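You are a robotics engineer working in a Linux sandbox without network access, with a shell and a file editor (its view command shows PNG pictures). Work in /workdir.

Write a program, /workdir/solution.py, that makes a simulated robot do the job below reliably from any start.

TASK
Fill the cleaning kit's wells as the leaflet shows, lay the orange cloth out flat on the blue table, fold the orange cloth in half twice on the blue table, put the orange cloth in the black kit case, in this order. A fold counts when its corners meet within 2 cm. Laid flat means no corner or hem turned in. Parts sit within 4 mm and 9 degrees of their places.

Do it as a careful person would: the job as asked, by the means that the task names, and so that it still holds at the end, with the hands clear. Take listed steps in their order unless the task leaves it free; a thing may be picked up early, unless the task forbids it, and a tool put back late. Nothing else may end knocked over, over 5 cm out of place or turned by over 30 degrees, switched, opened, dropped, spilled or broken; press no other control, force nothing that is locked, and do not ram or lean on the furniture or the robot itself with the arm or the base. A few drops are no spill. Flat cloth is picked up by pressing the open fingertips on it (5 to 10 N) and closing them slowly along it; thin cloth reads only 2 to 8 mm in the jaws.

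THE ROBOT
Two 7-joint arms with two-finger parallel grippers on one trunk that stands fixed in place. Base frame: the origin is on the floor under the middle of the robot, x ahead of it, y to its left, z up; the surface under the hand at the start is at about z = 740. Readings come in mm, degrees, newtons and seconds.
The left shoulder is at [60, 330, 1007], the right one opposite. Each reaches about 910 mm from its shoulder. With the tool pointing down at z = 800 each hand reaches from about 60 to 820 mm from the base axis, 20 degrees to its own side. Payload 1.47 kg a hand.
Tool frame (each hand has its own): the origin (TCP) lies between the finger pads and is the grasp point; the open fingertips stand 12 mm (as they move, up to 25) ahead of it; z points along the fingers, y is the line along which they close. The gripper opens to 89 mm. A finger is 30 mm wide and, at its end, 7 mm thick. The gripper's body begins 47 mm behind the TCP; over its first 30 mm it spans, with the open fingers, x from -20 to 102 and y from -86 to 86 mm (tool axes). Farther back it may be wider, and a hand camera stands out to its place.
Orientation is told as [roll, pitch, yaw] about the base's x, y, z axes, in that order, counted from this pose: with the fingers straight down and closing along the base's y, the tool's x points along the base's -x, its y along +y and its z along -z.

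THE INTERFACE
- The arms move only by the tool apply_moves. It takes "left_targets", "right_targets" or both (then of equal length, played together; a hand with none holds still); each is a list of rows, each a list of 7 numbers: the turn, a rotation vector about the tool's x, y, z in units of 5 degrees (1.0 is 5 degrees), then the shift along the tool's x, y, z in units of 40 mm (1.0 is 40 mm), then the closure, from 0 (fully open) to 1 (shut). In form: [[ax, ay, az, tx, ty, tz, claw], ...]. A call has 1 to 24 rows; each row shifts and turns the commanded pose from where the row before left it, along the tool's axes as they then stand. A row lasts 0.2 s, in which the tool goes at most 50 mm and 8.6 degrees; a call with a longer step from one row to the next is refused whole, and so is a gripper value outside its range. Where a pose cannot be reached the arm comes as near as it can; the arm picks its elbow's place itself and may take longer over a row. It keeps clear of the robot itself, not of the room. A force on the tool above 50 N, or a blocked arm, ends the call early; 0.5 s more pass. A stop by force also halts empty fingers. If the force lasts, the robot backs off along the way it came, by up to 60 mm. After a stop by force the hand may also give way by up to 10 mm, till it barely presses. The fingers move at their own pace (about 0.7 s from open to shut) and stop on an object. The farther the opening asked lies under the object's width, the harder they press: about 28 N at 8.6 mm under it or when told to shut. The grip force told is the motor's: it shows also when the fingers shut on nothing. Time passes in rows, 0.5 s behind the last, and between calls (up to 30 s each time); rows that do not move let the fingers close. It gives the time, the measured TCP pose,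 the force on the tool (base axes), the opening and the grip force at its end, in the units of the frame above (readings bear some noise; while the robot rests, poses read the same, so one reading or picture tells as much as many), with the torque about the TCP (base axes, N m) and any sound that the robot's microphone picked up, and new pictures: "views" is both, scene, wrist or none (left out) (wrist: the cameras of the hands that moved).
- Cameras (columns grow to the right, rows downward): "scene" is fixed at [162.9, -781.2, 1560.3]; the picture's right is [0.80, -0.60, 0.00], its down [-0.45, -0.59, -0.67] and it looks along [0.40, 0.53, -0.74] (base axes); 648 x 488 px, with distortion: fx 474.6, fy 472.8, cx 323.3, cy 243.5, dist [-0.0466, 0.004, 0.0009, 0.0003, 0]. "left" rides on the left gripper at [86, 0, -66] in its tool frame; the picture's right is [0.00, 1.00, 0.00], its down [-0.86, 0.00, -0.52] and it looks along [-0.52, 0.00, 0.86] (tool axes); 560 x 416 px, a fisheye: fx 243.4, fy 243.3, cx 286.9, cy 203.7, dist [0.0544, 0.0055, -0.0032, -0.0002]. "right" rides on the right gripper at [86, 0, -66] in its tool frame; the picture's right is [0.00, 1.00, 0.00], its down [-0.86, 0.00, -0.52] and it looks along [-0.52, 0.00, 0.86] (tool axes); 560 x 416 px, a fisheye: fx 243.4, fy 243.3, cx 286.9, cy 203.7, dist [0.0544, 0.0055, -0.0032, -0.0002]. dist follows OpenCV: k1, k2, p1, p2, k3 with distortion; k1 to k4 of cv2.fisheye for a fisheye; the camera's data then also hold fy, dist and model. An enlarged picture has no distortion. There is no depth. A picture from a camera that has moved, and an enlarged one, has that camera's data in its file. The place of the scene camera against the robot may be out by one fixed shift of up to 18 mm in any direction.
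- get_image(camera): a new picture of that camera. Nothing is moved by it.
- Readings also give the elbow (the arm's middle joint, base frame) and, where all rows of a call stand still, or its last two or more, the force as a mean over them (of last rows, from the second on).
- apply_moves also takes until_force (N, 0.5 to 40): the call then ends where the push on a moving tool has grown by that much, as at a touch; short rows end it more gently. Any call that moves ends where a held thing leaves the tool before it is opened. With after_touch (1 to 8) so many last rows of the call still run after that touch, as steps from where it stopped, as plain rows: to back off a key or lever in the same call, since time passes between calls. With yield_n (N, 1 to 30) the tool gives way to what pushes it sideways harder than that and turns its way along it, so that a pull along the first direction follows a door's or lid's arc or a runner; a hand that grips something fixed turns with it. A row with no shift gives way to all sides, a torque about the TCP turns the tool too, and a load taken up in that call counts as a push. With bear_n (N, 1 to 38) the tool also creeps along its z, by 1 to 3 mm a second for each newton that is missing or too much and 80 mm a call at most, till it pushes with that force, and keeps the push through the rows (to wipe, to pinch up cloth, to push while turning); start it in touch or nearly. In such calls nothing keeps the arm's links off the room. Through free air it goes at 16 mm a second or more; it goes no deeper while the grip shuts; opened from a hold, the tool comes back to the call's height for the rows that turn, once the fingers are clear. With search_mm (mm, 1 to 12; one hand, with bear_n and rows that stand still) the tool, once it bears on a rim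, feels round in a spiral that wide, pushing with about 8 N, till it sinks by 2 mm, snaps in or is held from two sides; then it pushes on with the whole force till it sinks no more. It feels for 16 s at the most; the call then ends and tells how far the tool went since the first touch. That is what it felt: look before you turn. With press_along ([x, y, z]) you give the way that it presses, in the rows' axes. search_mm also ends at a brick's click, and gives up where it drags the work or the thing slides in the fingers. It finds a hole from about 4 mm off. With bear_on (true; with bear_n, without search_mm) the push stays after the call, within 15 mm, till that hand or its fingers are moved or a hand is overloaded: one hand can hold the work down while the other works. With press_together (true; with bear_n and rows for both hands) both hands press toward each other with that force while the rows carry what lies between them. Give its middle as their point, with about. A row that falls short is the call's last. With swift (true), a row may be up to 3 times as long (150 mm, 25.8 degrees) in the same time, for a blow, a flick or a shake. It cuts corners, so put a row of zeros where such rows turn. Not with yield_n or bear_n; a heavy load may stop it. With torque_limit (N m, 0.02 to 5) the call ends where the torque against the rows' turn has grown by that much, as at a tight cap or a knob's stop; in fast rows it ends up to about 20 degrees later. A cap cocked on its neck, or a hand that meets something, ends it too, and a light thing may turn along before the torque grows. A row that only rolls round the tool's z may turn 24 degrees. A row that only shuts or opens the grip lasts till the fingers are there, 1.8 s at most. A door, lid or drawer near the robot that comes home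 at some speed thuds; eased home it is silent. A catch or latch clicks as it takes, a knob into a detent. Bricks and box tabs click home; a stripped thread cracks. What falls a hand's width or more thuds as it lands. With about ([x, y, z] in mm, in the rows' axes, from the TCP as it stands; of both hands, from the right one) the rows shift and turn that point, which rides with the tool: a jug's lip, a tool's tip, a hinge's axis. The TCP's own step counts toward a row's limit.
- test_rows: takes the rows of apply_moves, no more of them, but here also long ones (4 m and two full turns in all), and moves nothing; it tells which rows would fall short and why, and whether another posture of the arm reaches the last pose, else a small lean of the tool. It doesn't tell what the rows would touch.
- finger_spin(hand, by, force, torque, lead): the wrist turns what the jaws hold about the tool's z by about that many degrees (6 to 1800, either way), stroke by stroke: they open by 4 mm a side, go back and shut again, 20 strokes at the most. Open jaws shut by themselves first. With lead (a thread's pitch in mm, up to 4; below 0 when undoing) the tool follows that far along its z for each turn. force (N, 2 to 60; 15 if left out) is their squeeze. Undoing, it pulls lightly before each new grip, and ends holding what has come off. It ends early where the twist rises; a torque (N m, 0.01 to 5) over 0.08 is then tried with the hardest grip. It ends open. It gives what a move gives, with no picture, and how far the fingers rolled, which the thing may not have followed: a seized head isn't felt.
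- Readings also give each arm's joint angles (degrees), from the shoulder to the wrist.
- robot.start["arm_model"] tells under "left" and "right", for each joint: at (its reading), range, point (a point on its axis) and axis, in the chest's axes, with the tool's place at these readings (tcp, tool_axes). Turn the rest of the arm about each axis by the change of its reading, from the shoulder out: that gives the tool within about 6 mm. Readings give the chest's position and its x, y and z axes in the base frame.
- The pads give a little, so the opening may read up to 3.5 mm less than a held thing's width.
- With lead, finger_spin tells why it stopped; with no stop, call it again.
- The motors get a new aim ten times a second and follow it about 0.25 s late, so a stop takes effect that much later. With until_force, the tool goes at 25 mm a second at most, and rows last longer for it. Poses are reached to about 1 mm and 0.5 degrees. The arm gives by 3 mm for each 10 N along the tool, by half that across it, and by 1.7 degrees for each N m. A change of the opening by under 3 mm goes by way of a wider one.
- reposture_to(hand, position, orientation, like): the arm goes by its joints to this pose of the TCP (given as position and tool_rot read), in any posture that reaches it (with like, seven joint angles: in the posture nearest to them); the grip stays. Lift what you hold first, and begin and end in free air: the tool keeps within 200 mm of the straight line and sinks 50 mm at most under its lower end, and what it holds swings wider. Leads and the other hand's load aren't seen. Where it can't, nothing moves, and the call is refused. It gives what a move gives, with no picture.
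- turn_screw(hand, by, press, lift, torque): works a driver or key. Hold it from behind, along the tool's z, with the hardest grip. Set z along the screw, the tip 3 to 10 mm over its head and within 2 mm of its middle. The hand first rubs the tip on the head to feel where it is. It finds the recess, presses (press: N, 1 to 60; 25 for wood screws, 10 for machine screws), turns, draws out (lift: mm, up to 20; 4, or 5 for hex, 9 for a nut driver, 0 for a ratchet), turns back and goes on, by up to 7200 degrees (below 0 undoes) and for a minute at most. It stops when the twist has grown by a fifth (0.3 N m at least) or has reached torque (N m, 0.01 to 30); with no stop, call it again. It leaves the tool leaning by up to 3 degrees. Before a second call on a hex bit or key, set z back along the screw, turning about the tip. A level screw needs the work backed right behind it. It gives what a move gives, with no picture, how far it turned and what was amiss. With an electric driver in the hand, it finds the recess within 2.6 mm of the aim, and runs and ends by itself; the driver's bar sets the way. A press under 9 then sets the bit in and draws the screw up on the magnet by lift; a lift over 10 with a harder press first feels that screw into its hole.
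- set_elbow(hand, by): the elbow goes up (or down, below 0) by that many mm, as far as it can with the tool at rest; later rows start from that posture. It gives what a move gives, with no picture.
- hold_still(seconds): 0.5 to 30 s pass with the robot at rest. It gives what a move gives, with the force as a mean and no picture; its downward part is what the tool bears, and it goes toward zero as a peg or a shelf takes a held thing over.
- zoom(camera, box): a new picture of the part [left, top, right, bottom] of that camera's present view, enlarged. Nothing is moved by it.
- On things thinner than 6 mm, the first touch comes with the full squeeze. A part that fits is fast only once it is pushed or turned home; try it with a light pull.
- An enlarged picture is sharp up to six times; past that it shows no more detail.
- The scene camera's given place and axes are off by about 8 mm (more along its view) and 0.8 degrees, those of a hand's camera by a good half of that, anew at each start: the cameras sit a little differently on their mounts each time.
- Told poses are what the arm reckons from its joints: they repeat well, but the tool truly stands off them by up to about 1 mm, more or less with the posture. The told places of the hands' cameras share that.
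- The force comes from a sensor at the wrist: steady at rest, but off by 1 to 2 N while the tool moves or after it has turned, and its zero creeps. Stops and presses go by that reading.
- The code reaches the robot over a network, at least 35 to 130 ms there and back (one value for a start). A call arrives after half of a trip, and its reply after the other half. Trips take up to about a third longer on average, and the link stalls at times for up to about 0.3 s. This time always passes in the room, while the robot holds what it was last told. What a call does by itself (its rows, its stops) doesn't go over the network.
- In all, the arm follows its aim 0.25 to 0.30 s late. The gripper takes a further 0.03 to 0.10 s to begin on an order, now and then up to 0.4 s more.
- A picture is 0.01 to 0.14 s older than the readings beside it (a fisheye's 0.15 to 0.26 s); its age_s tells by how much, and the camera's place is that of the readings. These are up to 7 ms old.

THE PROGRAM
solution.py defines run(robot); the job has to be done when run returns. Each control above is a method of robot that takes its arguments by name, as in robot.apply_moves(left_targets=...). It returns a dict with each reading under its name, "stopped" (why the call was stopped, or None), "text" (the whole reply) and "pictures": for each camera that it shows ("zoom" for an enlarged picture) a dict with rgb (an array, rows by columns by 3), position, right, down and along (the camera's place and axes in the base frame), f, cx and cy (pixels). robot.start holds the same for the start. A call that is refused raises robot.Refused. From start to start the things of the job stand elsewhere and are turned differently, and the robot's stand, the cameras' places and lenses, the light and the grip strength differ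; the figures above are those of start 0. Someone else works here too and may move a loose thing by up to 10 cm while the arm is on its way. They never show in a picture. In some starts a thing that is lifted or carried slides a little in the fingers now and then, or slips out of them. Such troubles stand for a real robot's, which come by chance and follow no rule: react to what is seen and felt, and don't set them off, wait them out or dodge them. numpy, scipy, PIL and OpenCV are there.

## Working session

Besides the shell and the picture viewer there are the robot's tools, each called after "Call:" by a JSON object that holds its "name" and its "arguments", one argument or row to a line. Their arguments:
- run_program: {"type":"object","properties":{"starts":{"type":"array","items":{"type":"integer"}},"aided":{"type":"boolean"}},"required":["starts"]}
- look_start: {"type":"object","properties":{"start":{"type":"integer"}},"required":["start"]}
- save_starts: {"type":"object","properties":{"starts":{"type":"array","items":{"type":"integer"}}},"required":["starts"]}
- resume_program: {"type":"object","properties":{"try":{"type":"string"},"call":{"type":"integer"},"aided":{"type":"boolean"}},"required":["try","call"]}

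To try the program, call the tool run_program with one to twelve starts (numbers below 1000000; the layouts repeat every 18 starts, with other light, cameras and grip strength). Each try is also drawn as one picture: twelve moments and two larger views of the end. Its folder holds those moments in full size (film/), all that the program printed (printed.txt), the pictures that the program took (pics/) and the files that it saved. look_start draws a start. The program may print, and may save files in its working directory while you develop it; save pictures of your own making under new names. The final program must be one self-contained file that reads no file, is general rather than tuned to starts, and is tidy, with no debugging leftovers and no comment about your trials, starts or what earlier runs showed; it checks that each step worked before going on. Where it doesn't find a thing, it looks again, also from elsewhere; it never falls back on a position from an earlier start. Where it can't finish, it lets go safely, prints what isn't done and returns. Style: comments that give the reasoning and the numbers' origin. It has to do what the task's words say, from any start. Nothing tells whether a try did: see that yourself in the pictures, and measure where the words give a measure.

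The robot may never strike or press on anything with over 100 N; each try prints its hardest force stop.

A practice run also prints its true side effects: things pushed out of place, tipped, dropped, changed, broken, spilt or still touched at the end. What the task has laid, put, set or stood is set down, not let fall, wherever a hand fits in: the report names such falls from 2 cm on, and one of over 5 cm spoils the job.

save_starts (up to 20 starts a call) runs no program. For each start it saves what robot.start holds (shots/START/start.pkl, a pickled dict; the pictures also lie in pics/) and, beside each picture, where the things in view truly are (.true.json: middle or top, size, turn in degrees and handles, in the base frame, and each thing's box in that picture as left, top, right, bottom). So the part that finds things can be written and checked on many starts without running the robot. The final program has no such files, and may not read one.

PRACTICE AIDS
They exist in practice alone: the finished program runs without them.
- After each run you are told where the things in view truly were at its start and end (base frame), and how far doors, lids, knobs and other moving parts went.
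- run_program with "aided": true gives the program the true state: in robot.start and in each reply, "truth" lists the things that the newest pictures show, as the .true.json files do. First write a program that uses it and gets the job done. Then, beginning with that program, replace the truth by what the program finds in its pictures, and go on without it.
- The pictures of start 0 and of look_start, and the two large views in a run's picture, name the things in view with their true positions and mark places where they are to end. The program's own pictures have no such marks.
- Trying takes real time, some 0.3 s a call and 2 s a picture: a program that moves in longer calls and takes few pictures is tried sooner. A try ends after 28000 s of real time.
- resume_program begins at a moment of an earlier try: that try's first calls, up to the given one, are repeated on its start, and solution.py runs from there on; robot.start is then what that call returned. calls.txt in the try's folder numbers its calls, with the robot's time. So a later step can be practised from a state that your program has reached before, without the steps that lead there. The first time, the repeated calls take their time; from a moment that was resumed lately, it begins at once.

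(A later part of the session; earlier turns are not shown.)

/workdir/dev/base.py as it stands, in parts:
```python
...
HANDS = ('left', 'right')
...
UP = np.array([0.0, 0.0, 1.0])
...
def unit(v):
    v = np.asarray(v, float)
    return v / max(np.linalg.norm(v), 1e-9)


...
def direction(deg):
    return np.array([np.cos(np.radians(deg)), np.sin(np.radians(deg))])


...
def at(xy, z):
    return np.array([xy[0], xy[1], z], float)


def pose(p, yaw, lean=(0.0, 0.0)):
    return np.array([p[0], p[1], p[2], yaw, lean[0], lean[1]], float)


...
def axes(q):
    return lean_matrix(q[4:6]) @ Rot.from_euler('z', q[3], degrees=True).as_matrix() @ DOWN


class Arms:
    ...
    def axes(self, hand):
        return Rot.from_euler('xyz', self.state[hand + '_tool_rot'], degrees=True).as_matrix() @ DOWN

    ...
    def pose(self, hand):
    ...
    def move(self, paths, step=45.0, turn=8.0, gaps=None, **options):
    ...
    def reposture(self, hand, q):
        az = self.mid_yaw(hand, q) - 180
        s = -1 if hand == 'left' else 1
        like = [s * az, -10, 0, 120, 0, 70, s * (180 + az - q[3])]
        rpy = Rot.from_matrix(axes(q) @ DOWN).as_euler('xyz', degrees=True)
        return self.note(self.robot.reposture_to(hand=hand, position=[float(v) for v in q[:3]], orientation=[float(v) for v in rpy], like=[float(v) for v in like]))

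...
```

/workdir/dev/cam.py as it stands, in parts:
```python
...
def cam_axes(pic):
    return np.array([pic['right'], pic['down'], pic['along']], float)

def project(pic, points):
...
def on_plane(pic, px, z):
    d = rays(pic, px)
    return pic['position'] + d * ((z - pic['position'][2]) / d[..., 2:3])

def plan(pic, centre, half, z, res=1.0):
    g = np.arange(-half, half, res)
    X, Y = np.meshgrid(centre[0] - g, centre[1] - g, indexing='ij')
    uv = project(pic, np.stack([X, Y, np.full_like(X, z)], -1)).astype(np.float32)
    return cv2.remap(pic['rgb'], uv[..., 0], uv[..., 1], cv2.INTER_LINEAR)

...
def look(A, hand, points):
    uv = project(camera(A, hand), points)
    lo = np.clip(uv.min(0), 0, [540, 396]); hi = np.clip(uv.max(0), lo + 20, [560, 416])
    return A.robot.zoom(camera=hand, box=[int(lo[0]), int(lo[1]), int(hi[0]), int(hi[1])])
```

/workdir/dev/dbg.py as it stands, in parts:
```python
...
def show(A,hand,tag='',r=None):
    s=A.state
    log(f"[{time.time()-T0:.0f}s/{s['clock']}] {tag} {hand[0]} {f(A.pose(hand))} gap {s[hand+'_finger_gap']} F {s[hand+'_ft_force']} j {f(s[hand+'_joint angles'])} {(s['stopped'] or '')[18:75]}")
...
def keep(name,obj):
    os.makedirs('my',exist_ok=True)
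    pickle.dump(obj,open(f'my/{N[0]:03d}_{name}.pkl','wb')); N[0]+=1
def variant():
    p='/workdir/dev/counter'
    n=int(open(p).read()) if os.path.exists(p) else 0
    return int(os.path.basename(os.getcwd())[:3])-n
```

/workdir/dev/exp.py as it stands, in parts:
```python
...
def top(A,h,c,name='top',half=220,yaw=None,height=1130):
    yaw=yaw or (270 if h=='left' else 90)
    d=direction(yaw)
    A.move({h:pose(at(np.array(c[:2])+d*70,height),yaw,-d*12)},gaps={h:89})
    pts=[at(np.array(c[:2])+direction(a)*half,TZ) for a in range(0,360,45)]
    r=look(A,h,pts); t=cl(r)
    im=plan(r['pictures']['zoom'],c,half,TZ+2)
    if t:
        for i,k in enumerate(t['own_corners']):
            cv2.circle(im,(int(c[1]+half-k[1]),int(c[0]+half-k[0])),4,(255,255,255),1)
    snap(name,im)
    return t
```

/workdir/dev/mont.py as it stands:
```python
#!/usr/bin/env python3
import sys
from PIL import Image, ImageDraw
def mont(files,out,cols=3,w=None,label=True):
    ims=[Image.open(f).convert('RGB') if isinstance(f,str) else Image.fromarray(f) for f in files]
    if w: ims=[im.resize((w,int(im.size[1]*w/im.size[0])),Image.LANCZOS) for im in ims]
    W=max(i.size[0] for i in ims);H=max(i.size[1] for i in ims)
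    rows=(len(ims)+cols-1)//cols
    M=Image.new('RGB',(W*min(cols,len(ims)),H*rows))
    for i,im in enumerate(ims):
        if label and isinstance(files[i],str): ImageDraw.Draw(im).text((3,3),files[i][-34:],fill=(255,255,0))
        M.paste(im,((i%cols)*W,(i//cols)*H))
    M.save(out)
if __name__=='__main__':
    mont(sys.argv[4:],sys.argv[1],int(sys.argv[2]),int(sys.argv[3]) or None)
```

View /workdir/pics/a.png

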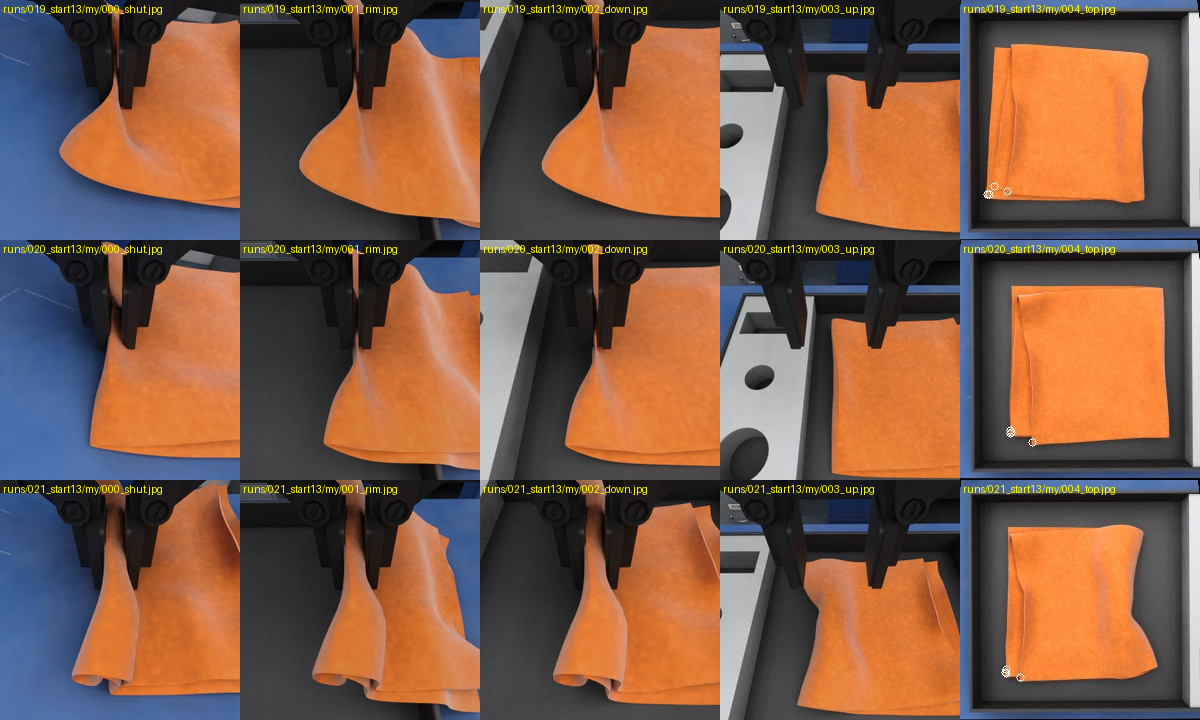

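```bash
cd /workdir
cat >> dev/cam.py <<'E'

TZ = 740.0
def view_pose(xy, height, yaw=180.0, tilt=13.0):
    q = pose(at(xy, TZ + height), yaw, -direction(yaw) * tilt)
    q[:3] -= axes(q) @ [86, 0, -66]
    return q

def square(c, half, z=TZ):
    return [at(np.asarray(c[:2]) + half * np.array([i, j]), z) for i in (-1, 0, 1) for j in (-1, 0, 1)]
E
cat > solution.py <<'E'
import sys; sys.path.insert(0,'/workdir/dev')
from exp import *
def run(robot):
    A=Arms(robot)
    C={'left':np.array([520,280.]),'right':np.array([520,-220.])}
    D={}
    for h in HANDS: A.reposture(h,view_pose(C[h]+[0,0],450,90)); show(A,h)
    for n,(off,yaw,H) in enumerate([((0,0),90,450),((0,-120),180,450),((0,120),180,450),((0,0),270,450),((-30,0),270,330)]):
        A.move({h:view_pose(C[h]+off,H,yaw) for h in HANDS})
        for h in HANDS:
            show(A,h)
            r=look(A,h,square(C[h],250 if H>400 else 170)); D[h,n]=r['pictures']['zoom']; D['truth',h,n]=r['truth']
            if n==1: r=robot.get_image(camera=h); D[h,'wide']=r['pictures'][h]
    lf=[t for k in D if k[0]=='truth' for t in D[k] if t['name']=='leaflet']
    if lf:
        c=np.array(lf[0]['centre'])
        A.move({'right':pose([470,c[1]-50,1050],270,(40,0))})
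        r=look(A,'right',[c+[i*100,j*215,i*135] for i in(-1,1) for j in (-1,1)]); D['leaflet']=r['pictures']['zoom']
    keep('D',D)
E
```

```text
(no output)
```

Call:
{"name": "run_program", "arguments": {
  "starts": [0,1,2,3,4,5,6,7,8,9,10,11],
  "aided": true
}}

```text
start 0: the program ran to its end; ended at 23 s after 21 calls; force stops 0; side effects: none; picture: runs/022_start0/film.png
truly, at the start (base frame, mm): solvent bottle middle [653.0, -310.0, 784.0], turned 165.0 degrees; swab tube middle [674.0, -152.0, 781.0], turned 86.0 degrees; reel cleaner middle [671.0, -207.0, 776.0], turned -148.0 degrees; orange cloth middle [622.0, 219.0, 757.0], its own corners [[572.0, 295.0, 746.0], [615.0, 216.0, 741.0], [558.0, 186.0, 757.0], [682.0, 321.0, 741.0]], 26% lying open; blue table top [680.0, 50.0, 740.0], turned -90.0 degrees; black kit case top [490.0, -204.0, 744.0], turned -90.0 degrees; black kit case middle [490.0, -240.0, 755.0], turned -90.0 degrees
truly, at the end (base frame, mm): solvent bottle middle [653.0, -310.0, 784.0], turned 165.0 degrees; swab tube middle [674.0, -152.0, 781.0], turned 86.0 degrees; reel cleaner middle [671.0, -207.0, 776.0], turned -148.0 degrees; orange cloth middle [622.0, 219.0, 757.0], its own corners [[572.0, 295.0, 746.0], [615.0, 216.0, 741.0], [558.0, 186.0, 757.0], [682.0, 321.0, 741.0]], 26% lying open; blue table top [680.0, 50.0, 740.0], turned -90.0 degrees; black kit case top [490.0, -204.0, 744.0], turned -90.0 degrees; black kit case middle [490.0, -240.0, 755.0], turned -90.0 degrees; leaflet middle [857.0, -239.0, 873.0], turned -83.0 degrees

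start 1: the program ran to its end; ended at 19 s after 21 calls; force stops 0; side effects: none; picture: runs/022_start1/film.png
truly, at the start (base frame, mm): solvent bottle middle [537.0, -41.0, 784.0], turned 46.0 degrees; swab tube middle [670.0, -228.0, 781.0], turned -96.0 degrees; reel cleaner middle [629.0, -166.0, 776.0], turned -54.0 degrees; orange cloth middle [458.0, 291.0, 760.0], its own corners [[374.0, 351.0, 745.0], [448.0, 292.0, 741.0], [411.0, 231.0, 757.0], [523.0, 401.0, 741.0]], 26% lying open; blue table top [630.0, 50.0, 740.0], turned -90.0 degrees; black kit case top [440.0, -204.0, 744.0], turned -90.0 degrees
truly, at the end (base frame, mm): solvent bottle middle [537.0, -41.0, 784.0], turned 46.0 degrees; swab tube middle [670.0, -228.0, 781.0], turned -96.0 degrees; reel cleaner middle [629.0, -166.0, 776.0], turned -54.0 degrees; orange cloth middle [458.0, 291.0, 760.0], its own corners [[374.0, 351.0, 745.0], [448.0, 292.0, 741.0], [411.0, 231.0, 757.0], [523.0, 401.0, 741.0]], 26% lying open; blue table top [630.0, 50.0, 740.0], turned -90.0 degrees; black kit case top [440.0, -204.0, 744.0], turned -90.0 degrees; black kit case middle [440.0, -240.0, 755.0], turned -90.0 degrees; leaflet middle [842.0, -245.0, 873.0], turned -84.0 degrees

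start 2: the program ran to its end; ended at 21 s after 21 calls; force stops 0; side effects: none; picture: runs/022_start2/film.png
truly, at the start (base frame, mm): solvent bottle middle [680.0, -24.0, 784.0], turned 11.0 degrees; swab tube middle [710.0, -333.0, 781.0], turned -45.0 degrees; reel cleaner middle [627.0, -67.0, 776.0], turned 90.0 degrees; orange cloth middle [570.0, 229.0, 762.0], its own corners [[528.0, 309.0, 748.0], [550.0, 232.0, 742.0], [522.0, 230.0, 758.0], [668.0, 296.0, 741.0]], 24% lying open; blue table top [680.0, 100.0, 740.0], turned -90.0 degrees; black kit case top [490.0, -154.0, 744.0], turned -90.0 degrees; black kit case middle [490.0, -190.0, 755.0], turned -90.0 degrees; leaflet middle [875.0, -181.0, 873.0], turned -91.0 degrees
truly, at the end (base frame, mm): solvent bottle middle [680.0, -24.0, 784.0], turned 11.0 degrees; swab tube middle [710.0, -333.0, 781.0], turned -45.0 degrees; reel cleaner middle [627.0, -67.0, 776.0], turned 90.0 degrees; orange cloth middle [570.0, 229.0, 762.0], its own corners [[528.0, 309.0, 748.0], [550.0, 232.0, 742.0], [522.0, 230.0, 758.0], [668.0, 296.0, 741.0]], 24% lying open; blue table top [680.0, 100.0, 740.0], turned -90.0 degrees; black kit case top [490.0, -154.0, 744.0], turned -90.0 degrees; black kit case middle [490.0, -190.0, 755.0], turned -90.0 degrees

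start 3: the program ran to its end; ended at 20 s after 21 calls; force stops 0; side effects: none; picture: runs/022_start3/film.png
truly, at the start (base frame, mm): solvent bottle middle [631.0, -355.0, 784.0], turned 75.0 degrees; swab tube middle [706.0, -317.0, 781.0], turned -6.0 degrees; reel cleaner middle [725.0, -165.0, 776.0], turned 62.0 degrees; orange cloth middle [508.0, 220.0, 761.0], its own corners [[413.0, 243.0, 752.0], [482.0, 205.0, 743.0], [539.0, 124.0, 784.0], [545.0, 347.0, 741.0]], 28% lying open; blue table top [680.0, 0.0, 740.0], turned -90.0 degrees; black kit case top [490.0, -254.0, 744.0], turned -90.0 degrees
truly, at the end (base frame, mm): solvent bottle middle [631.0, -355.0, 784.0], turned 75.0 degrees; swab tube middle [706.0, -317.0, 781.0], turned -6.0 degrees; reel cleaner middle [725.0, -165.0, 776.0], turned 62.0 degrees; orange cloth middle [508.0, 220.0, 761.0], its own corners [[413.0, 243.0, 752.0], [482.0, 205.0, 743.0], [539.0, 124.0, 784.0], [545.0, 347.0, 741.0]], 28% lying open; blue table top [680.0, 0.0, 740.0], turned -90.0 degrees; black kit case top [490.0, -254.0, 744.0], turned -90.0 degrees; black kit case middle [490.0, -290.0, 755.0], turned -90.0 degrees

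start 4: the program ran to its end; ended at 19 s after 21 calls; force stops 0; side effects: none; picture: runs/022_start4/film.png
truly, at the start (base frame, mm): solvent bottle middle [627.0, 14.0, 784.0], turned 64.0 degrees; swab tube middle [694.0, -134.0, 781.0], turned -88.0 degrees; reel cleaner middle [501.0, -49.0, 776.0], turned -50.0 degrees; orange cloth middle [490.0, 271.0, 760.0], its own corners [[418.0, 324.0, 754.0], [483.0, 266.0, 741.0], [466.0, 242.0, 796.0], [532.0, 374.0, 741.0]], 28% lying open; blue table top [630.0, 50.0, 740.0], turned -90.0 degrees; black kit case top [440.0, -204.0, 744.0], turned -90.0 degrees
truly, at the end (base frame, mm): solvent bottle middle [627.0, 14.0, 784.0], turned 64.0 degrees; swab tube middle [694.0, -134.0, 781.0], turned -88.0 degrees; reel cleaner middle [501.0, -49.0, 776.0], turned -50.0 degrees; orange cloth middle [490.0, 271.0, 760.0], its own corners [[418.0, 324.0, 754.0], [483.0, 266.0, 741.0], [466.0, 242.0, 796.0], [532.0, 374.0, 741.0]], 28% lying open; blue table top [630.0, 50.0, 740.0], turned -90.0 degrees; black kit case top [440.0, -204.0, 744.0], turned -90.0 degrees; black kit case middle [440.0, -240.0, 755.0], turned -90.0 degrees; leaflet middle [850.0, -222.0, 873.0], turned -88.0 degrees

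start 5: the program ran to its end; ended at 20 s after 21 calls; force stops 0; side effects: none; picture: runs/022_start5/film.png
truly, at the start (base frame, mm): solvent bottle middle [693.0, -269.0, 784.0], turned -67.0 degrees; swab tube middle [524.0, -36.0, 781.0], turned 71.0 degrees; reel cleaner middle [626.0, -447.0, 776.0], turned 17.0 degrees; orange cloth middle [603.0, 328.0, 761.0], its own corners [[553.0, 406.0, 751.0], [573.0, 321.0, 742.0], [526.0, 288.0, 741.0], [687.0, 381.0, 741.0]], 22% lying open; blue table top [680.0, 50.0, 740.0], turned -90.0 degrees; black kit case top [490.0, -204.0, 744.0], turned -90.0 degrees
truly, at the end (base frame, mm): solvent bottle middle [693.0, -269.0, 784.0], turned -67.0 degrees; swab tube middle [524.0, -36.0, 781.0], turned 71.0 degrees; reel cleaner middle [626.0, -447.0, 776.0], turned 17.0 degrees; orange cloth middle [603.0, 328.0, 761.0], its own corners [[553.0, 406.0, 751.0], [573.0, 321.0, 742.0], [526.0, 288.0, 741.0], [687.0, 381.0, 741.0]], 22% lying open; blue table top [680.0, 50.0, 740.0], turned -90.0 degrees; black kit case top [490.0, -204.0, 744.0], turned -90.0 degrees; black kit case middle [490.0, -240.0, 755.0], turned -90.0 degrees

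start 6: the program ran to its end; ended at 20 s after 21 calls; force stops 0; side effects: none; picture: runs/022_start6/film.png
truly, at the start (base frame, mm): solvent bottle middle [772.0, -178.0, 784.0], turned -80.0 degrees; swab tube middle [632.0, -241.0, 781.0], turned -50.0 degrees; reel cleaner middle [650.0, -147.0, 776.0], turned -125.0 degrees; orange cloth middle [637.0, 254.0, 761.0], its own corners [[560.0, 306.0, 745.0], [633.0, 255.0, 741.0], [591.0, 197.0, 751.0], [675.0, 352.0, 741.0]], 26% lying open; blue table top [680.0, 50.0, 740.0], turned -90.0 degrees; black kit case top [490.0, -204.0, 744.0], turned -90.0 degrees
truly, at the end (base frame, mm): solvent bottle middle [772.0, -178.0, 784.0], turned -80.0 degrees; swab tube middle [632.0, -241.0, 781.0], turned -50.0 degrees; reel cleaner middle [650.0, -147.0, 776.0], turned -125.0 degrees; orange cloth middle [637.0, 254.0, 761.0], its own corners [[560.0, 306.0, 745.0], [633.0, 255.0, 741.0], [591.0, 197.0, 751.0], [675.0, 352.0, 741.0]], 26% lying open; blue table top [680.0, 50.0, 740.0], turned -90.0 degrees; black kit case top [490.0, -204.0, 744.0], turned -90.0 degrees; black kit case middle [490.0, -240.0, 755.0], turned -90.0 degrees

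start 7: the program ran to its end; ended at 24 s after 21 calls; force stops 0; side effects: none; picture: runs/022_start7/film.png
truly, at the start (base frame, mm): solvent bottle middle [596.0, -453.0, 784.0], turned -128.0 degrees; swab tube middle [600.0, -164.0, 781.0], turned -80.0 degrees; reel cleaner middle [660.0, -323.0, 776.0], turned -153.0 degrees; orange cloth middle [560.0, 223.0, 760.0], its own corners [[465.0, 248.0, 745.0], [535.0, 204.0, 743.0], [538.0, 180.0, 763.0], [597.0, 333.0, 741.0]], 28% lying open; blue table top [630.0, 0.0, 740.0], turned -90.0 degrees; black kit case top [440.0, -254.0, 744.0], turned -90.0 degrees; black kit case middle [440.0, -290.0, 755.0], turned -90.0 degrees; leaflet middle [827.0, -327.0, 873.0], turned -97.0 degrees
truly, at the end (base frame, mm): solvent bottle middle [596.0, -453.0, 784.0], turned -128.0 degrees; swab tube middle [600.0, -164.0, 781.0], turned -80.0 degrees; reel cleaner middle [660.0, -323.0, 776.0], turned -153.0 degrees; orange cloth middle [560.0, 223.0, 760.0], its own corners [[465.0, 248.0, 745.0], [535.0, 204.0, 743.0], [538.0, 180.0, 763.0], [597.0, 333.0, 741.0]], 28% lying open; blue table top [630.0, 0.0, 740.0], turned -90.0 degrees; black kit case top [440.0, -254.0, 744.0], turned -90.0 degrees; black kit case middle [440.0, -290.0, 755.0], turned -90.0 degrees; leaflet middle [827.0, -327.0, 873.0], turned -97.0 degrees

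start 8: the program ran to its end; ended at 22 s after 21 calls; force stops 0; side effects: none; picture: runs/022_start8/film.png
truly, at the start (base frame, mm): solvent bottle middle [619.0, -145.0, 784.0], turned -22.0 degrees; swab tube middle [497.0, 12.0, 781.0], turned 122.0 degrees; reel cleaner middle [627.0, -321.0, 776.0], turned -85.0 degrees; orange cloth middle [477.0, 284.0, 760.0], its own corners [[394.0, 337.0, 751.0], [457.0, 282.0, 741.0], [451.0, 176.0, 742.0], [566.0, 378.0, 741.0]], 30% lying open; blue table top [580.0, 50.0, 740.0], turned -90.0 degrees; black kit case top [390.0, -204.0, 744.0], turned -90.0 degrees; black kit case middle [390.0, -240.0, 755.0], turned -90.0 degrees; leaflet middle [783.0, -254.0, 873.0], turned -94.0 degrees
truly, at the end (base frame, mm): solvent bottle middle [619.0, -145.0, 784.0], turned -22.0 degrees; swab tube middle [497.0, 12.0, 781.0], turned 122.0 degrees; reel cleaner middle [627.0, -321.0, 776.0], turned -85.0 degrees; orange cloth middle [477.0, 284.0, 760.0], its own corners [[394.0, 337.0, 751.0], [457.0, 282.0, 741.0], [451.0, 176.0, 742.0], [566.0, 378.0, 741.0]], 30% lying open; blue table top [580.0, 50.0, 740.0], turned -90.0 degrees; black kit case top [390.0, -204.0, 744.0], turned -90.0 degrees; black kit case middle [390.0, -240.0, 755.0], turned -90.0 degrees; leaflet middle [783.0, -254.0, 873.0], turned -94.0 degrees

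start 9: the program ran to its end; ended at 20 s after 21 calls; force stops 0; side effects: none; picture: runs/022_start9/film.png
truly, at the start (base frame, mm): solvent bottle middle [554.0, -192.0, 784.0], turned -25.0 degrees; swab tube middle [607.0, -64.0, 781.0], turned 113.0 degrees; reel cleaner middle [578.0, 102.0, 776.0], turned 12.0 degrees; orange cloth middle [485.0, 337.0, 759.0], its own corners [[421.0, 406.0, 751.0], [480.0, 346.0, 741.0], [425.0, 300.0, 745.0], [563.0, 425.0, 741.0]], 27% lying open; blue table top [580.0, 150.0, 740.0], turned -90.0 degrees; black kit case top [390.0, -104.0, 744.0], turned -90.0 degrees
truly, at the end (base frame, mm): solvent bottle middle [554.0, -192.0, 784.0], turned -25.0 degrees; swab tube middle [607.0, -64.0, 781.0], turned 113.0 degrees; reel cleaner middle [578.0, 102.0, 776.0], turned 12.0 degrees; orange cloth middle [485.0, 337.0, 759.0], its own corners [[421.0, 406.0, 751.0], [480.0, 346.0, 741.0], [425.0, 300.0, 745.0], [563.0, 425.0, 741.0]], 27% lying open; blue table top [580.0, 150.0, 740.0], turned -90.0 degrees; black kit case top [390.0, -104.0, 744.0], turned -90.0 degrees; black kit case middle [390.0, -140.0, 755.0], turned -90.0 degrees; leaflet middle [770.0, -97.0, 873.0], turned -96.0 degrees

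start 10: the program ran to its end; ended at 19 s after 21 calls; force stops 0; side effects: none; picture: runs/022_start10/film.png
truly, at the start (base frame, mm): solvent bottle middle [618.0, -240.0, 784.0], turned 92.0 degrees; swab tube middle [561.0, -54.0, 781.0], turned 76.0 degrees; reel cleaner middle [547.0, -149.0, 776.0], turned -161.0 degrees; orange cloth middle [464.0, 319.0, 763.0], its own corners [[417.0, 395.0, 748.0], [450.0, 317.0, 741.0], [405.0, 286.0, 741.0], [548.0, 385.0, 741.0]], 24% lying open; blue table top [580.0, 150.0, 740.0], turned -90.0 degrees; black kit case top [390.0, -104.0, 744.0], turned -90.0 degrees
truly, at the end (base frame, mm): solvent bottle middle [618.0, -240.0, 784.0], turned 92.0 degrees; swab tube middle [561.0, -54.0, 781.0], turned 76.0 degrees; reel cleaner middle [547.0, -149.0, 776.0], turned -161.0 degrees; orange cloth middle [464.0, 319.0, 763.0], its own corners [[417.0, 395.0, 748.0], [450.0, 317.0, 741.0], [405.0, 286.0, 741.0], [548.0, 385.0, 741.0]], 24% lying open; blue table top [580.0, 150.0, 740.0], turned -90.0 degrees; black kit case top [390.0, -104.0, 744.0], turned -90.0 degrees; black kit case middle [390.0, -140.0, 755.0], turned -90.0 degrees; leaflet middle [776.0, -79.0, 873.0], turned -95.0 degrees

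start 11: the program ran to its end; ended at 20 s after 21 calls; force stops 0; side effects: none; picture: runs/022_start11/film.png
truly, at the start (base frame, mm): solvent bottle middle [543.0, 54.0, 784.0], turned -87.0 degrees; swab tube middle [616.0, 94.0, 781.0], turned -34.0 degrees; reel cleaner middle [638.0, -83.0, 776.0], turned -155.0 degrees; orange cloth middle [465.0, 390.0, 759.0], its own corners [[398.0, 460.0, 741.0], [461.0, 399.0, 741.0], [403.0, 354.0, 751.0], [546.0, 485.0, 741.0]], 26% lying open; blue table top [580.0, 150.0, 740.0], turned -90.0 degrees; black kit case top [407.0, -246.0, 744.0], turned 1.0 degrees; black kit case middle [444.0, -245.0, 755.0], turned 1.0 degrees
truly, at the end (base frame, mm): solvent bottle middle [543.0, 54.0, 784.0], turned -87.0 degrees; swab tube middle [616.0, 94.0, 781.0], turned -34.0 degrees; reel cleaner middle [638.0, -83.0, 776.0], turned -155.0 degrees; orange cloth middle [465.0, 390.0, 759.0], its own corners [[398.0, 460.0, 741.0], [461.0, 399.0, 741.0], [403.0, 354.0, 751.0], [546.0, 485.0, 741.0]], 26% lying open; blue table top [580.0, 150.0, 740.0], turned -90.0 degrees; black kit case top [407.0, -246.0, 744.0], turned 1.0 degrees; black kit case middle [444.0, -245.0, 755.0], turned 1.0 degrees; leaflet middle [799.0, -99.0, 873.0], turned -88.0 degrees
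```

```bash
cd /workdir && cat runs/022_start0/log.txt | cut -c1-200; grep -l -i "short\|stop" runs/022*/log.txt; ls runs/022_start0/pics | head -20
```

```text
[2s/1.8]  l [520, 349, 1107, 90, 0, -13] gap 88.9 F [-0.3, -0.1, -0.1] j [-4, -2, -5, 97, 13, 87, -100] 
[7s/7.6]  r [520, -151, 1106, 90, 0, -13] gap 88.9 F [0.1, 0.1, 0.4] j [45, 9, -20, 84, -9, 93, 115] 
[8s/8.4]  l [520, 349, 1107, 90, 0, -13] gap 88.9 F [0.2, 0.2, 0.4] j [-4, -2, -5, 97, 13, 87, -100] 
[10s/8.4]  r [520, -151, 1106, 90, 0, -13] gap 88.9 F [0.0, -0.2, 0.1] j [45, 9, -20, 83, -8, 94, 115] 
[14s/12.0]  l [451, 160, 1105, 180, 13, 0] gap 88.9 F [-0.4, 0.0, 0.1] j [-3, -21, 24, 117, 4, 71, 20] 
[16s/12.0]  r [451, -340, 1106, 180, 13, 0] gap 88.9 F [0.0, 0.1, 0.6] j [44, -35, -33, 123, -22, 74, 17] 
[21s/15.1]  l [452, 401, 1107, 180, 13, 0] gap 88.9 F [0.2, 0.0, 0.2] j [-12, -26, 0, 123, 3, 70, -12] 
[22s/15.1]  r [452, -101, 1107, 180, 13, 0] gap 88.9 F [0.1, -0.3, 0.4] j [53, -14, -16, 111, -12, 72, 39] 
[26s/18.9]  l [520, 211, 1107, 270, 0, 13] gap 88.9 F [-0.1, -0.1, 0.0] j [-12, 4, 34, 90, -14, 91, 113] 
[28s/18.9]  r [520, -289, 1106, 270, 0, 13] gap 88.9 F [0.1, -0.5, 0.2] j [58, -6, -56, 99, 8, 84, -88] 
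[30s/21.1]  l [490, 212, 987, 270, 0, 13] gap 88.9 F [-0.3, 0.5, 0.1] j [-12, -2, 33, 115, -12, 72, 115] 
[31s/21.1]  r [490, -289, 986, 270, 0, 13] gap 88.9 F [0.4, -0.2, 0.5] j [58, -14, -54, 123, 2, 64, -86] 
000_left.json
000_left.png
000_right.json
000_right.png
000_scene.json
000_scene.png
005_zoom.json
005_zoom.png
006_zoom.json
006_zoom.png
008_zoom.json
008_zoom.png
009_left.json
009_left.png
010_zoom.json
010_zoom.png
011_right.json
011_right.png
014_zoom.json
014_zoom.png
```

```bash
cd /workdir && cat > dev/t1.py <<'E'
import sys,pickle; sys.path.insert(0,'dev')
from cam import *
from mont import mont
ims=[]
for s in (1,6):
    D=pickle.load(open(f'runs/022_start{s}/my/000_D.pkl','rb'))
    ims+=[D['leaflet']['rgb'],D['right',1]['rgb'],D['left',1]['rgb']]
    print([i.shape for i in ims[-3:]],D['left',1]['f'])
mont(ims,'pics/a.png',3)
E
python3 dev/t1.py
```

```text
[(560, 560, 3), (560, 560, 3), (560, 560, 3)] 367.1
[(560, 560, 3), (560, 560, 3), (560, 560, 3)] 366.8
```

View /workdir/pics/a.png

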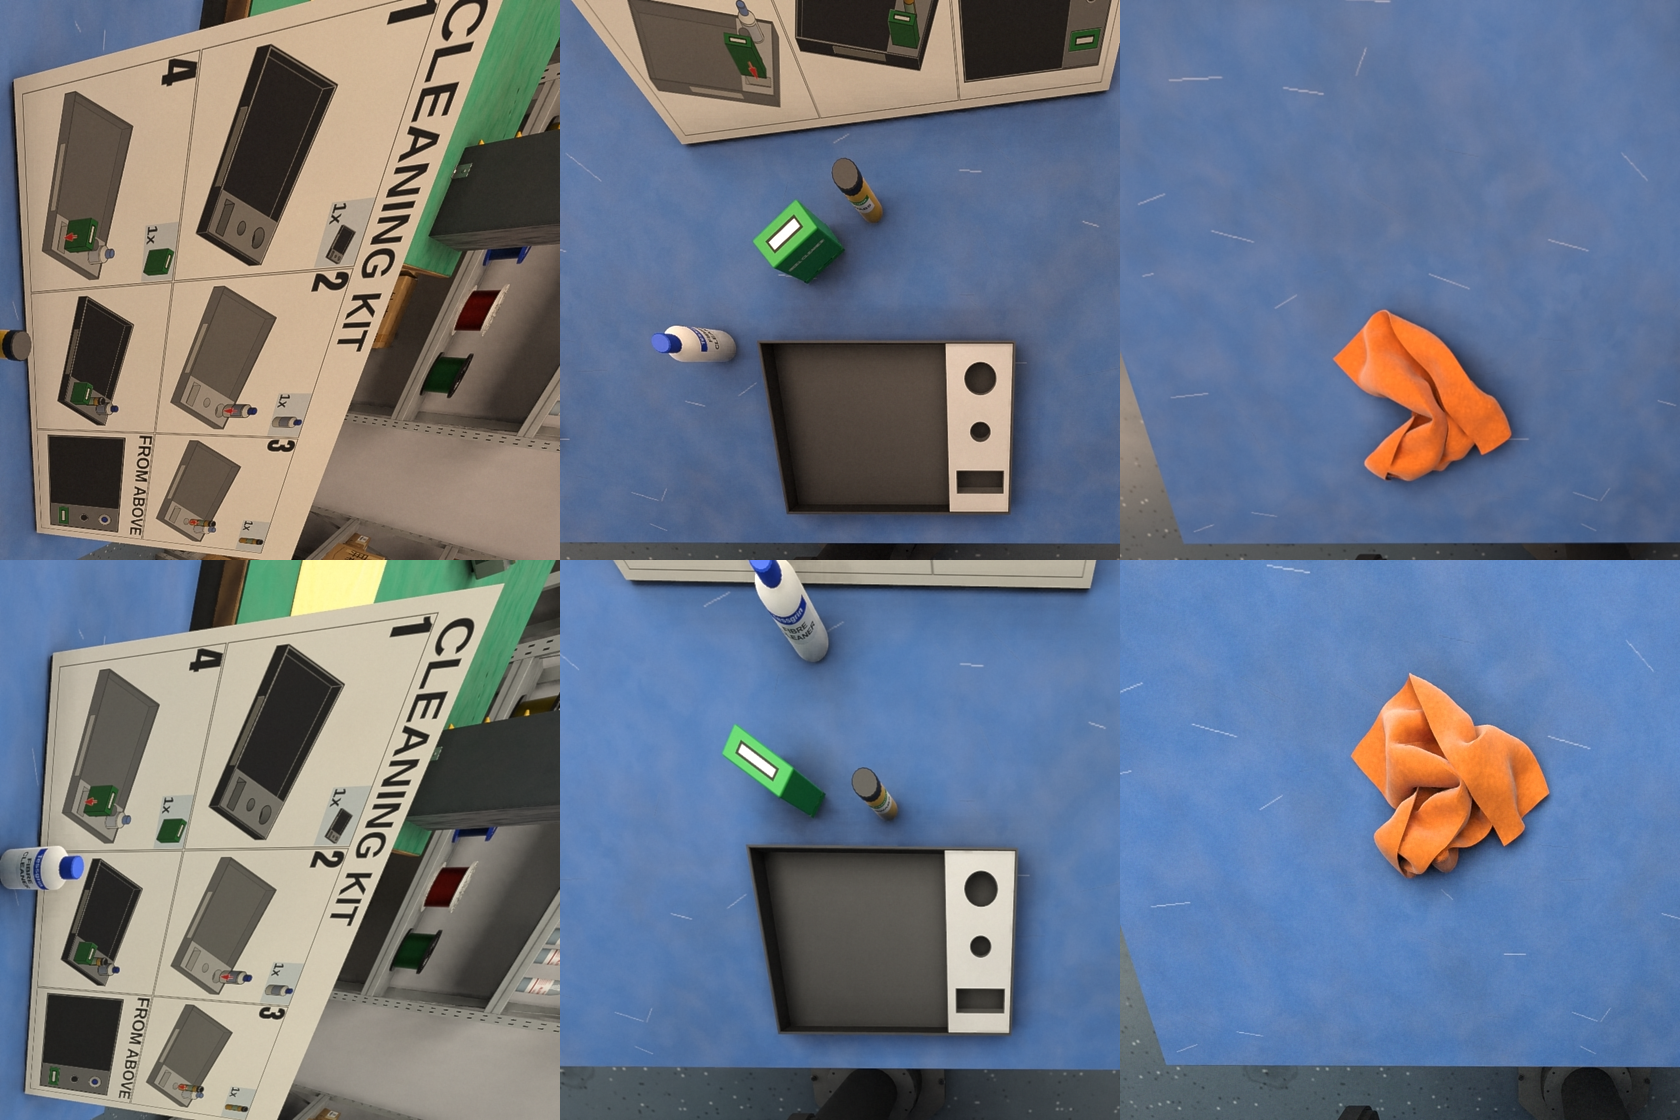

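```bash
cd /workdir && cat > dev/t1.py <<'E'
import sys,pickle; sys.path.insert(0,'dev')
from cam import *
from mont import mont
ims=[]
for s in range(12):
    D=pickle.load(open(f'runs/022_start{s}/my/000_D.pkl','rb'))
    if 'leaflet' not in D: print(s,'none'); continue
    lf=[t for k in D if k[0]=='truth' for t in D[k] if t['name']=='leaflet'][0]
    if s==0: print(lf)
    c=np.array(lf['centre']); u=at(direction(lf['yaw']),0); n=at(direction(lf['yaw']+90),0); v=unit(n*0.45+UP*0.89)
    a,b=np.meshgrid(np.arange(-220,220,1.4),np.arange(150,-160,-1.4))
    uv=project(D['leaflet'],c-n*28+a[...,None]*u+b[...,None]*v).astype(np.float32)
    ims.append(cv2.remap(D['leaflet']['rgb'],uv[...,0],uv[...,1],cv2.INTER_AREA))
mont(ims,'pics/a.png',4)
E
python3 dev/t1.py
cat > dev/calib.py <<'E'
from cam import *
from scipy.optimize import least_squares

def remounted(pic, mount):
    M = cam_axes(pic)
    right, down, along = Rot.from_rotvec(mount[3:], degrees=True).as_matrix().T @ M
    return dict(pic, position=np.array(pic['position']) + mount[:3] @ M, right=right, down=down, along=along)

def hsv(rgb):
    h, s, v = np.moveaxis(cv2.cvtColor(np.asarray(rgb, np.float32) / 255, cv2.COLOR_RGB2HSV), -1, 0)
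    return h, s, v

def table_mask(rgb):
    h, s, v = hsv(cv2.medianBlur(rgb, 7))
    return (abs(h - 218) < 22) & (s > 0.22) & (v > 0.2)

def matches(a, b, centre, half=230, size=24, reach=26):
    plans = [plan(p, centre, half, TZ) for p in (a, b)]
    bare = [cv2.erode(table_mask(p).astype(np.uint8), np.ones((13, 13))) for p in plans]
    grain = []
    for p, m in zip(plans, bare):
        g = np.log(p[..., 0] + 8.0).astype(np.float32) - np.log(p[..., 2] + 8.0).astype(np.float32)
        grain.append((cv2.GaussianBlur(g, (0, 0), 1.0) - cv2.GaussianBlur(g * m, (0, 0), 8) / (cv2.GaussianBlur(m * np.float32(1), (0, 0), 8) + 1e-6)) * m)
    out = []
    edge = size + reach
    for i in range(edge, 2 * half - edge, 24):
        for j in range(edge, 2 * half - edge, 24):
            box = np.s_[i - size:i + size + 1, j - size:j + size + 1]
            if min(bare[0][box].mean(), bare[1][box].mean()) < 0.97:
                continue
            s = cv2.matchTemplate(grain[1][i - edge:i + edge + 1, j - edge:j + edge + 1], grain[0][box], cv2.TM_CCOEFF_NORMED)
            _, best, _, (x, y) = cv2.minMaxLoc(s)
            if best < 0.5 or not (0 < x < 2 * reach and 0 < y < 2 * reach):
                continue
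            d = [y - reach + peak(s[y - 1:y + 2, x]), x - reach + peak(s[y, x - 1:x + 2])]
            p = np.asarray(centre) + half - [i, j]
            out.append([project(a, at(p, TZ)), project(b, at(p - d, TZ))])
    return np.array(out).reshape(-1, 2, 2)

def peak(s):
    return 0.5 * (s[0] - s[2]) / min(s[0] - 2 * s[1] + s[2], -1e-9)

def calibrate(pics, centre):
    pairs = [(i, j, matches(pics[i], pics[j], centre)) for i in range(len(pics)) for j in range(i)]
    def misfit(mount):
        p = [remounted(pic, mount) for pic in pics]
        d = [(on_plane(p[i], m[:, 0], TZ) - on_plane(p[j], m[:, 1], TZ))[:, :2].ravel() for i, j, m in pairs]
        return np.concatenate(d + [mount / [10, 10, 10, 1, 1, 1]])
    fit = least_squares(misfit, np.zeros(6), loss='soft_l1', f_scale=0.5)
    fit = least_squares(misfit, fit.x, loss='cauchy', f_scale=0.7)
    return fit.x, [len(m) for _, _, m in pairs], np.median(abs(misfit(np.zeros(6)))), np.percentile(abs(fit.fun), [50, 90])
E
cat > dev/t2.py <<'E'
import sys,pickle,time; sys.path.insert(0,'dev')
from calib import *
np.set_printoptions(precision=2,suppress=True,linewidth=200)
C={'left':np.array([520,280.]),'right':np.array([520,-220.])}
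M={}
for s in range(12):
    D=pickle.load(open(f'runs/022_start{s}/my/000_D.pkl','rb'))
    for h in HANDS:
        t=time.time(); r=calibrate([D[h,n] for n in range(5)],C[h]); M[s,h]=r[0]
        r2=calibrate([D[h,n] for n in (0,1,4)],C[h])
        print(s,h[0],r[0],sum(r[1]),round(r[2],1),r[3],'| 3 views',r2[0]-r[0],round(time.time()-t,1))
pickle.dump(M,open('dev/mounts022.pkl','wb'))
E
python3 dev/t2.py
```

```text
{'name': 'leaflet', 'centre': [857.0, -239.0, 873.0], 'size': [420.0, 193.0, 265.0], 'yaw': -83.0, 'tilt': 0, 'foot_top_z': [740.0, 1005.0]}
0 l [ 0.99 -0.79 -2.75 -0.29  0.13  0.39] 1406 2.7 [0.33 0.86] | 3 views [ 1.32  1.12  3.9   0.31 -0.23  0.06] 1.3
0 r [ 2.76  3.2  10.62 -0.19 -0.3  -0.21] 150 7.2 [0.19 0.53] | 3 views [-0.94  0.69  1.74  0.16  0.08  0.06] 1.0
1 l [ 0.84  2.68 -2.93  0.48  0.02  0.46] 1196 2.4 [0.27 0.66] | 3 views [ 0.75  0.02  0.1   0.01 -0.14  0.08] 1.2
1 r [ 2.4  -0.89 -5.05  0.15 -0.11  0.02] 485 3.1 [0.26 0.61] | 3 views [-0.02  0.27 -0.39  0.02 -0.01  0.11] 1.1
2 l [  0.7   -2.07 -14.38  -0.24   0.25  -0.15] 1229 4.1 [0.41 1.05] | 3 views [ 1.35  0.05  5.22  0.21 -0.23  0.07] 1.3
2 r [ 0.01 -2.42 -7.31  0.17 -0.54  0.41] 391 5.3 [0.47 1.7 ] | 3 views [-0.68  0.38  2.65  0.15  0.2  -0.59] 1.2
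3 l [-1.43 -0.7   2.04 -0.86  0.2   0.24] 1153 6.8 [0.76 1.67] | 3 views [-0.99  4.14  5.61  0.86  0.46 -0.94] 1.2
3 r [ 0.48 -7.69  1.32  0.65  0.33 -0.29] 555 10.8 [0.31 0.76] | 3 views [-0.4  -0.15 -2.32 -0.11  0.05 -0.02] 1.1
4 l [-3.19  0.83  4.61 -0.05  0.32  0.12] 1169 1.8 [0.58 2.66] | 3 views [ 0.55 -1.73  5.7  -0.04 -0.05  0.06] 1.2
4 r [ 3.4   1.85 -9.38  0.16  0.37  0.11] 773 5.4 [0.66 3.09] | 3 views [-0.03 -3.46  3.25 -0.36 -0.03 -0.44] 1.2
5 l [ 1.8   4.48 -9.44  0.34  0.38 -0.25] 1319 3.5 [0.32 0.79] | 3 views [ 0.07 -0.84 -2.66 -0.21 -0.06  0.12] 1.3
5 r [ 2.67  5.61  8.34  0.08 -0.03 -0.03] 377 5.4 [0.15 0.37] | 3 views [-0.23  0.22 -0.7  -0.    0.04 -0.02] 1.1
6 l [-0.43  3.98 -1.18  0.17  0.37 -0.14] 1445 2.4 [0.31 0.85] | 3 views [ 1.2  -0.55  2.09  0.02 -0.19  0.02] 1.3
6 r [ 1.57  1.18 -2.29  0.29  0.4  -0.44] 289 3.4 [0.2  0.48] | 3 views [-0.19 -0.3   0.13 -0.02 -0.01  0.04] 1.0
7 l [-3.22 -3.41 -3.92 -0.9   0.78  0.26] 1223 4.0 [0.48 1.41] | 3 views [-1.21  1.59  0.78  0.24  0.35 -0.66] 1.4
7 r [-1.82  3.53  6.59 -0.23 -0.05 -0.31] 698 5.8 [0.17 0.43] | 3 views [-0.17  0.15  0.08  0.02 -0.    0.1 ] 1.3
8 l [-0.48 -2.86  3.27  0.26 -0.16 -0.2 ] 1116 3.9 [0.49 1.23] | 3 views [-1.12 -1.26 -1.77 -0.25  0.15  0.03] 1.4
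8 r [-1.6  -2.96  0.95  0.07 -0.16  0.11] 611 2.0 [0.39 0.91] | 3 views [ 0.41  0.07 -0.2   0.   -0.13  0.21] 1.2
9 l [ 1.91  5.38 -8.09  0.04  0.58 -0.14] 1159 5.9 [0.51 1.19] | 3 views [ 1.59 -0.68  1.1  -0.04 -0.3   0.24] 1.5
9 r [-3.15 -1.29 -0.82 -0.17 -0.05 -0.04] 657 3.3 [0.34 0.85] | 3 views [ 0.8   0.48  0.99  0.12 -0.06 -0.23] 1.2
10 l [-2.15  0.77  2.62  0.35  0.35  0.44] 1223 1.8 [0.45 1.06] | 3 views [-0.33 -1.02 -2.4  -0.24  0.03 -0.  ] 1.2
10 r [-6.31  5.54  0.57  0.51 -0.05 -0.1 ] 590 5.6 [0.46 1.41] | 3 views [ 0.61  0.05  0.69  0.04  0.02 -0.47] 1.1
11 l [ 0.11 -2.27 -2.59 -0.96  0.26  0.06] 1357 3.5 [0.59 1.69] | 3 views [ 1.3   2.33  5.59  0.55 -0.07 -0.36] 1.3
11 r [-1.16 -0.23 -1.21  0.31  0.19  0.36] 562 2.4 [0.18 0.49] | 3 views [ 0.3   0.27  0.41  0.05 -0.05 -0.  ] 1.2
```

View /workdir/pics/a.png

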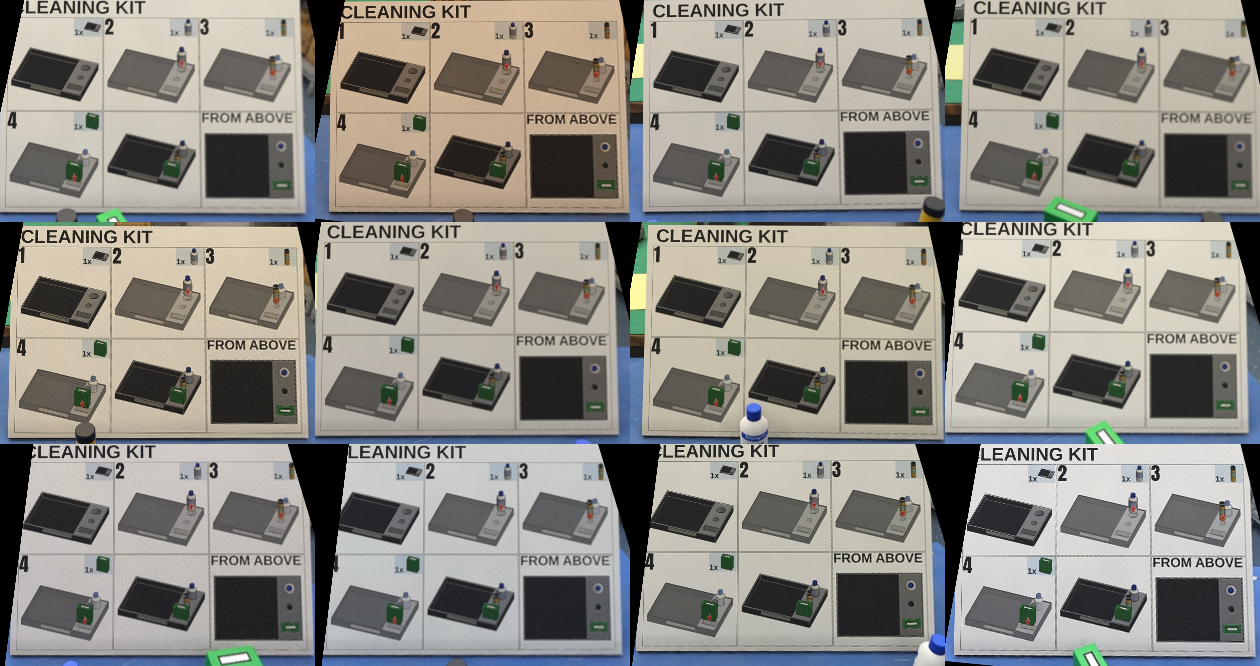

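```bash
cd /workdir && cat > dev/t2.py <<'E'
import sys,pickle,time; sys.path.insert(0,'dev')
from calib import *
np.set_printoptions(precision=1,suppress=True,linewidth=200)
C={'left':np.array([520,280.]),'right':np.array([520,-220.])}
M=pickle.load(open('dev/mounts022.pkl','rb'))
for s,h in ((4,'left'),(4,'right'),(3,'left'),(11,'left'),(2,'right'),(2,'left')):
    D=pickle.load(open(f'runs/022_start{s}/my/000_D.pkl','rb'))
    P=[remounted(D[h,n],M[s,h]) for n in range(5)]
    out=[]
    for j in range(1,5):
        m=matches(P[0],P[j],C[h]); a=on_plane(P[0],m[:,0],TZ)[:,:2]-C[h]; b=on_plane(P[j],m[:,1],TZ)[:,:2]-C[h]
        if len(a)<5: continue
        T,inl=cv2.estimateAffinePartial2D(a,b,ransacReprojThreshold=1)
        out.append(f"{T[:,2]} rot {np.degrees(T[1,0]):.2f} sc {100*(T[0,0]-1):.2f}% res {np.median(abs(a@T[:,:2].T+T[:,2]-b)):.2f}")
    print(s,h[0],' | '.join(out))
E
python3 dev/t2.py
```

```text
4 l [0.1 2.5] rot -0.04 sc -0.16% res 0.24 | [-0.1  3.1] rot 0.10 sc 0.21% res 0.26 | [0.3 0.9] rot -0.01 sc -0.01% res 0.34 | [0.3 0.8] rot -0.03 sc -0.03% res 0.39
4 r [2.6 0.7] rot -0.08 sc 0.33% res 0.21 | [2.8 0.6] rot 0.10 sc 0.27% res 0.24 | [2.6 0.5] rot -0.37 sc 0.17% res 0.27 | [2.7 0.8] rot -0.25 sc 0.51% res 0.21
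3 l [ 0.1 -0.1] rot -0.30 sc -0.14% res 0.38 | [ 0.9 -0.4] rot 0.07 sc 0.17% res 0.22 | [0.1 0.2] rot 0.16 sc -0.37% res 0.42 | [ 0.3 -0.7] rot -0.03 sc -0.74% res 0.37
11 l [0.3 0.5] rot -0.20 sc 0.05% res 0.30 | [0.1 1.2] rot 0.35 sc -0.11% res 0.19 | [0.3 0.6] rot -0.04 sc 0.53% res 0.24 | [ 0.3 -0. ] rot 0.02 sc 0.83% res 0.24
2 r [1.8 0.1] rot -0.07 sc -0.00% res 0.14 | [1.5 0. ] rot 0.02 sc 0.15% res 0.20 | [ 0.5 -0.3] rot -0.07 sc -0.00% res 0.17 | [ 1.2 -0.2] rot 0.03 sc 0.29% res 0.09
2 l [-0.2  0.8] rot -0.07 sc -0.37% res 0.14 | [-0.2  0.9] rot -0.12 sc -0.14% res 0.13 | [0.4 0.4] rot 0.15 sc -0.10% res 0.18 | [0.5 0.3] rot -0.10 sc 0.11% res 0.22
```

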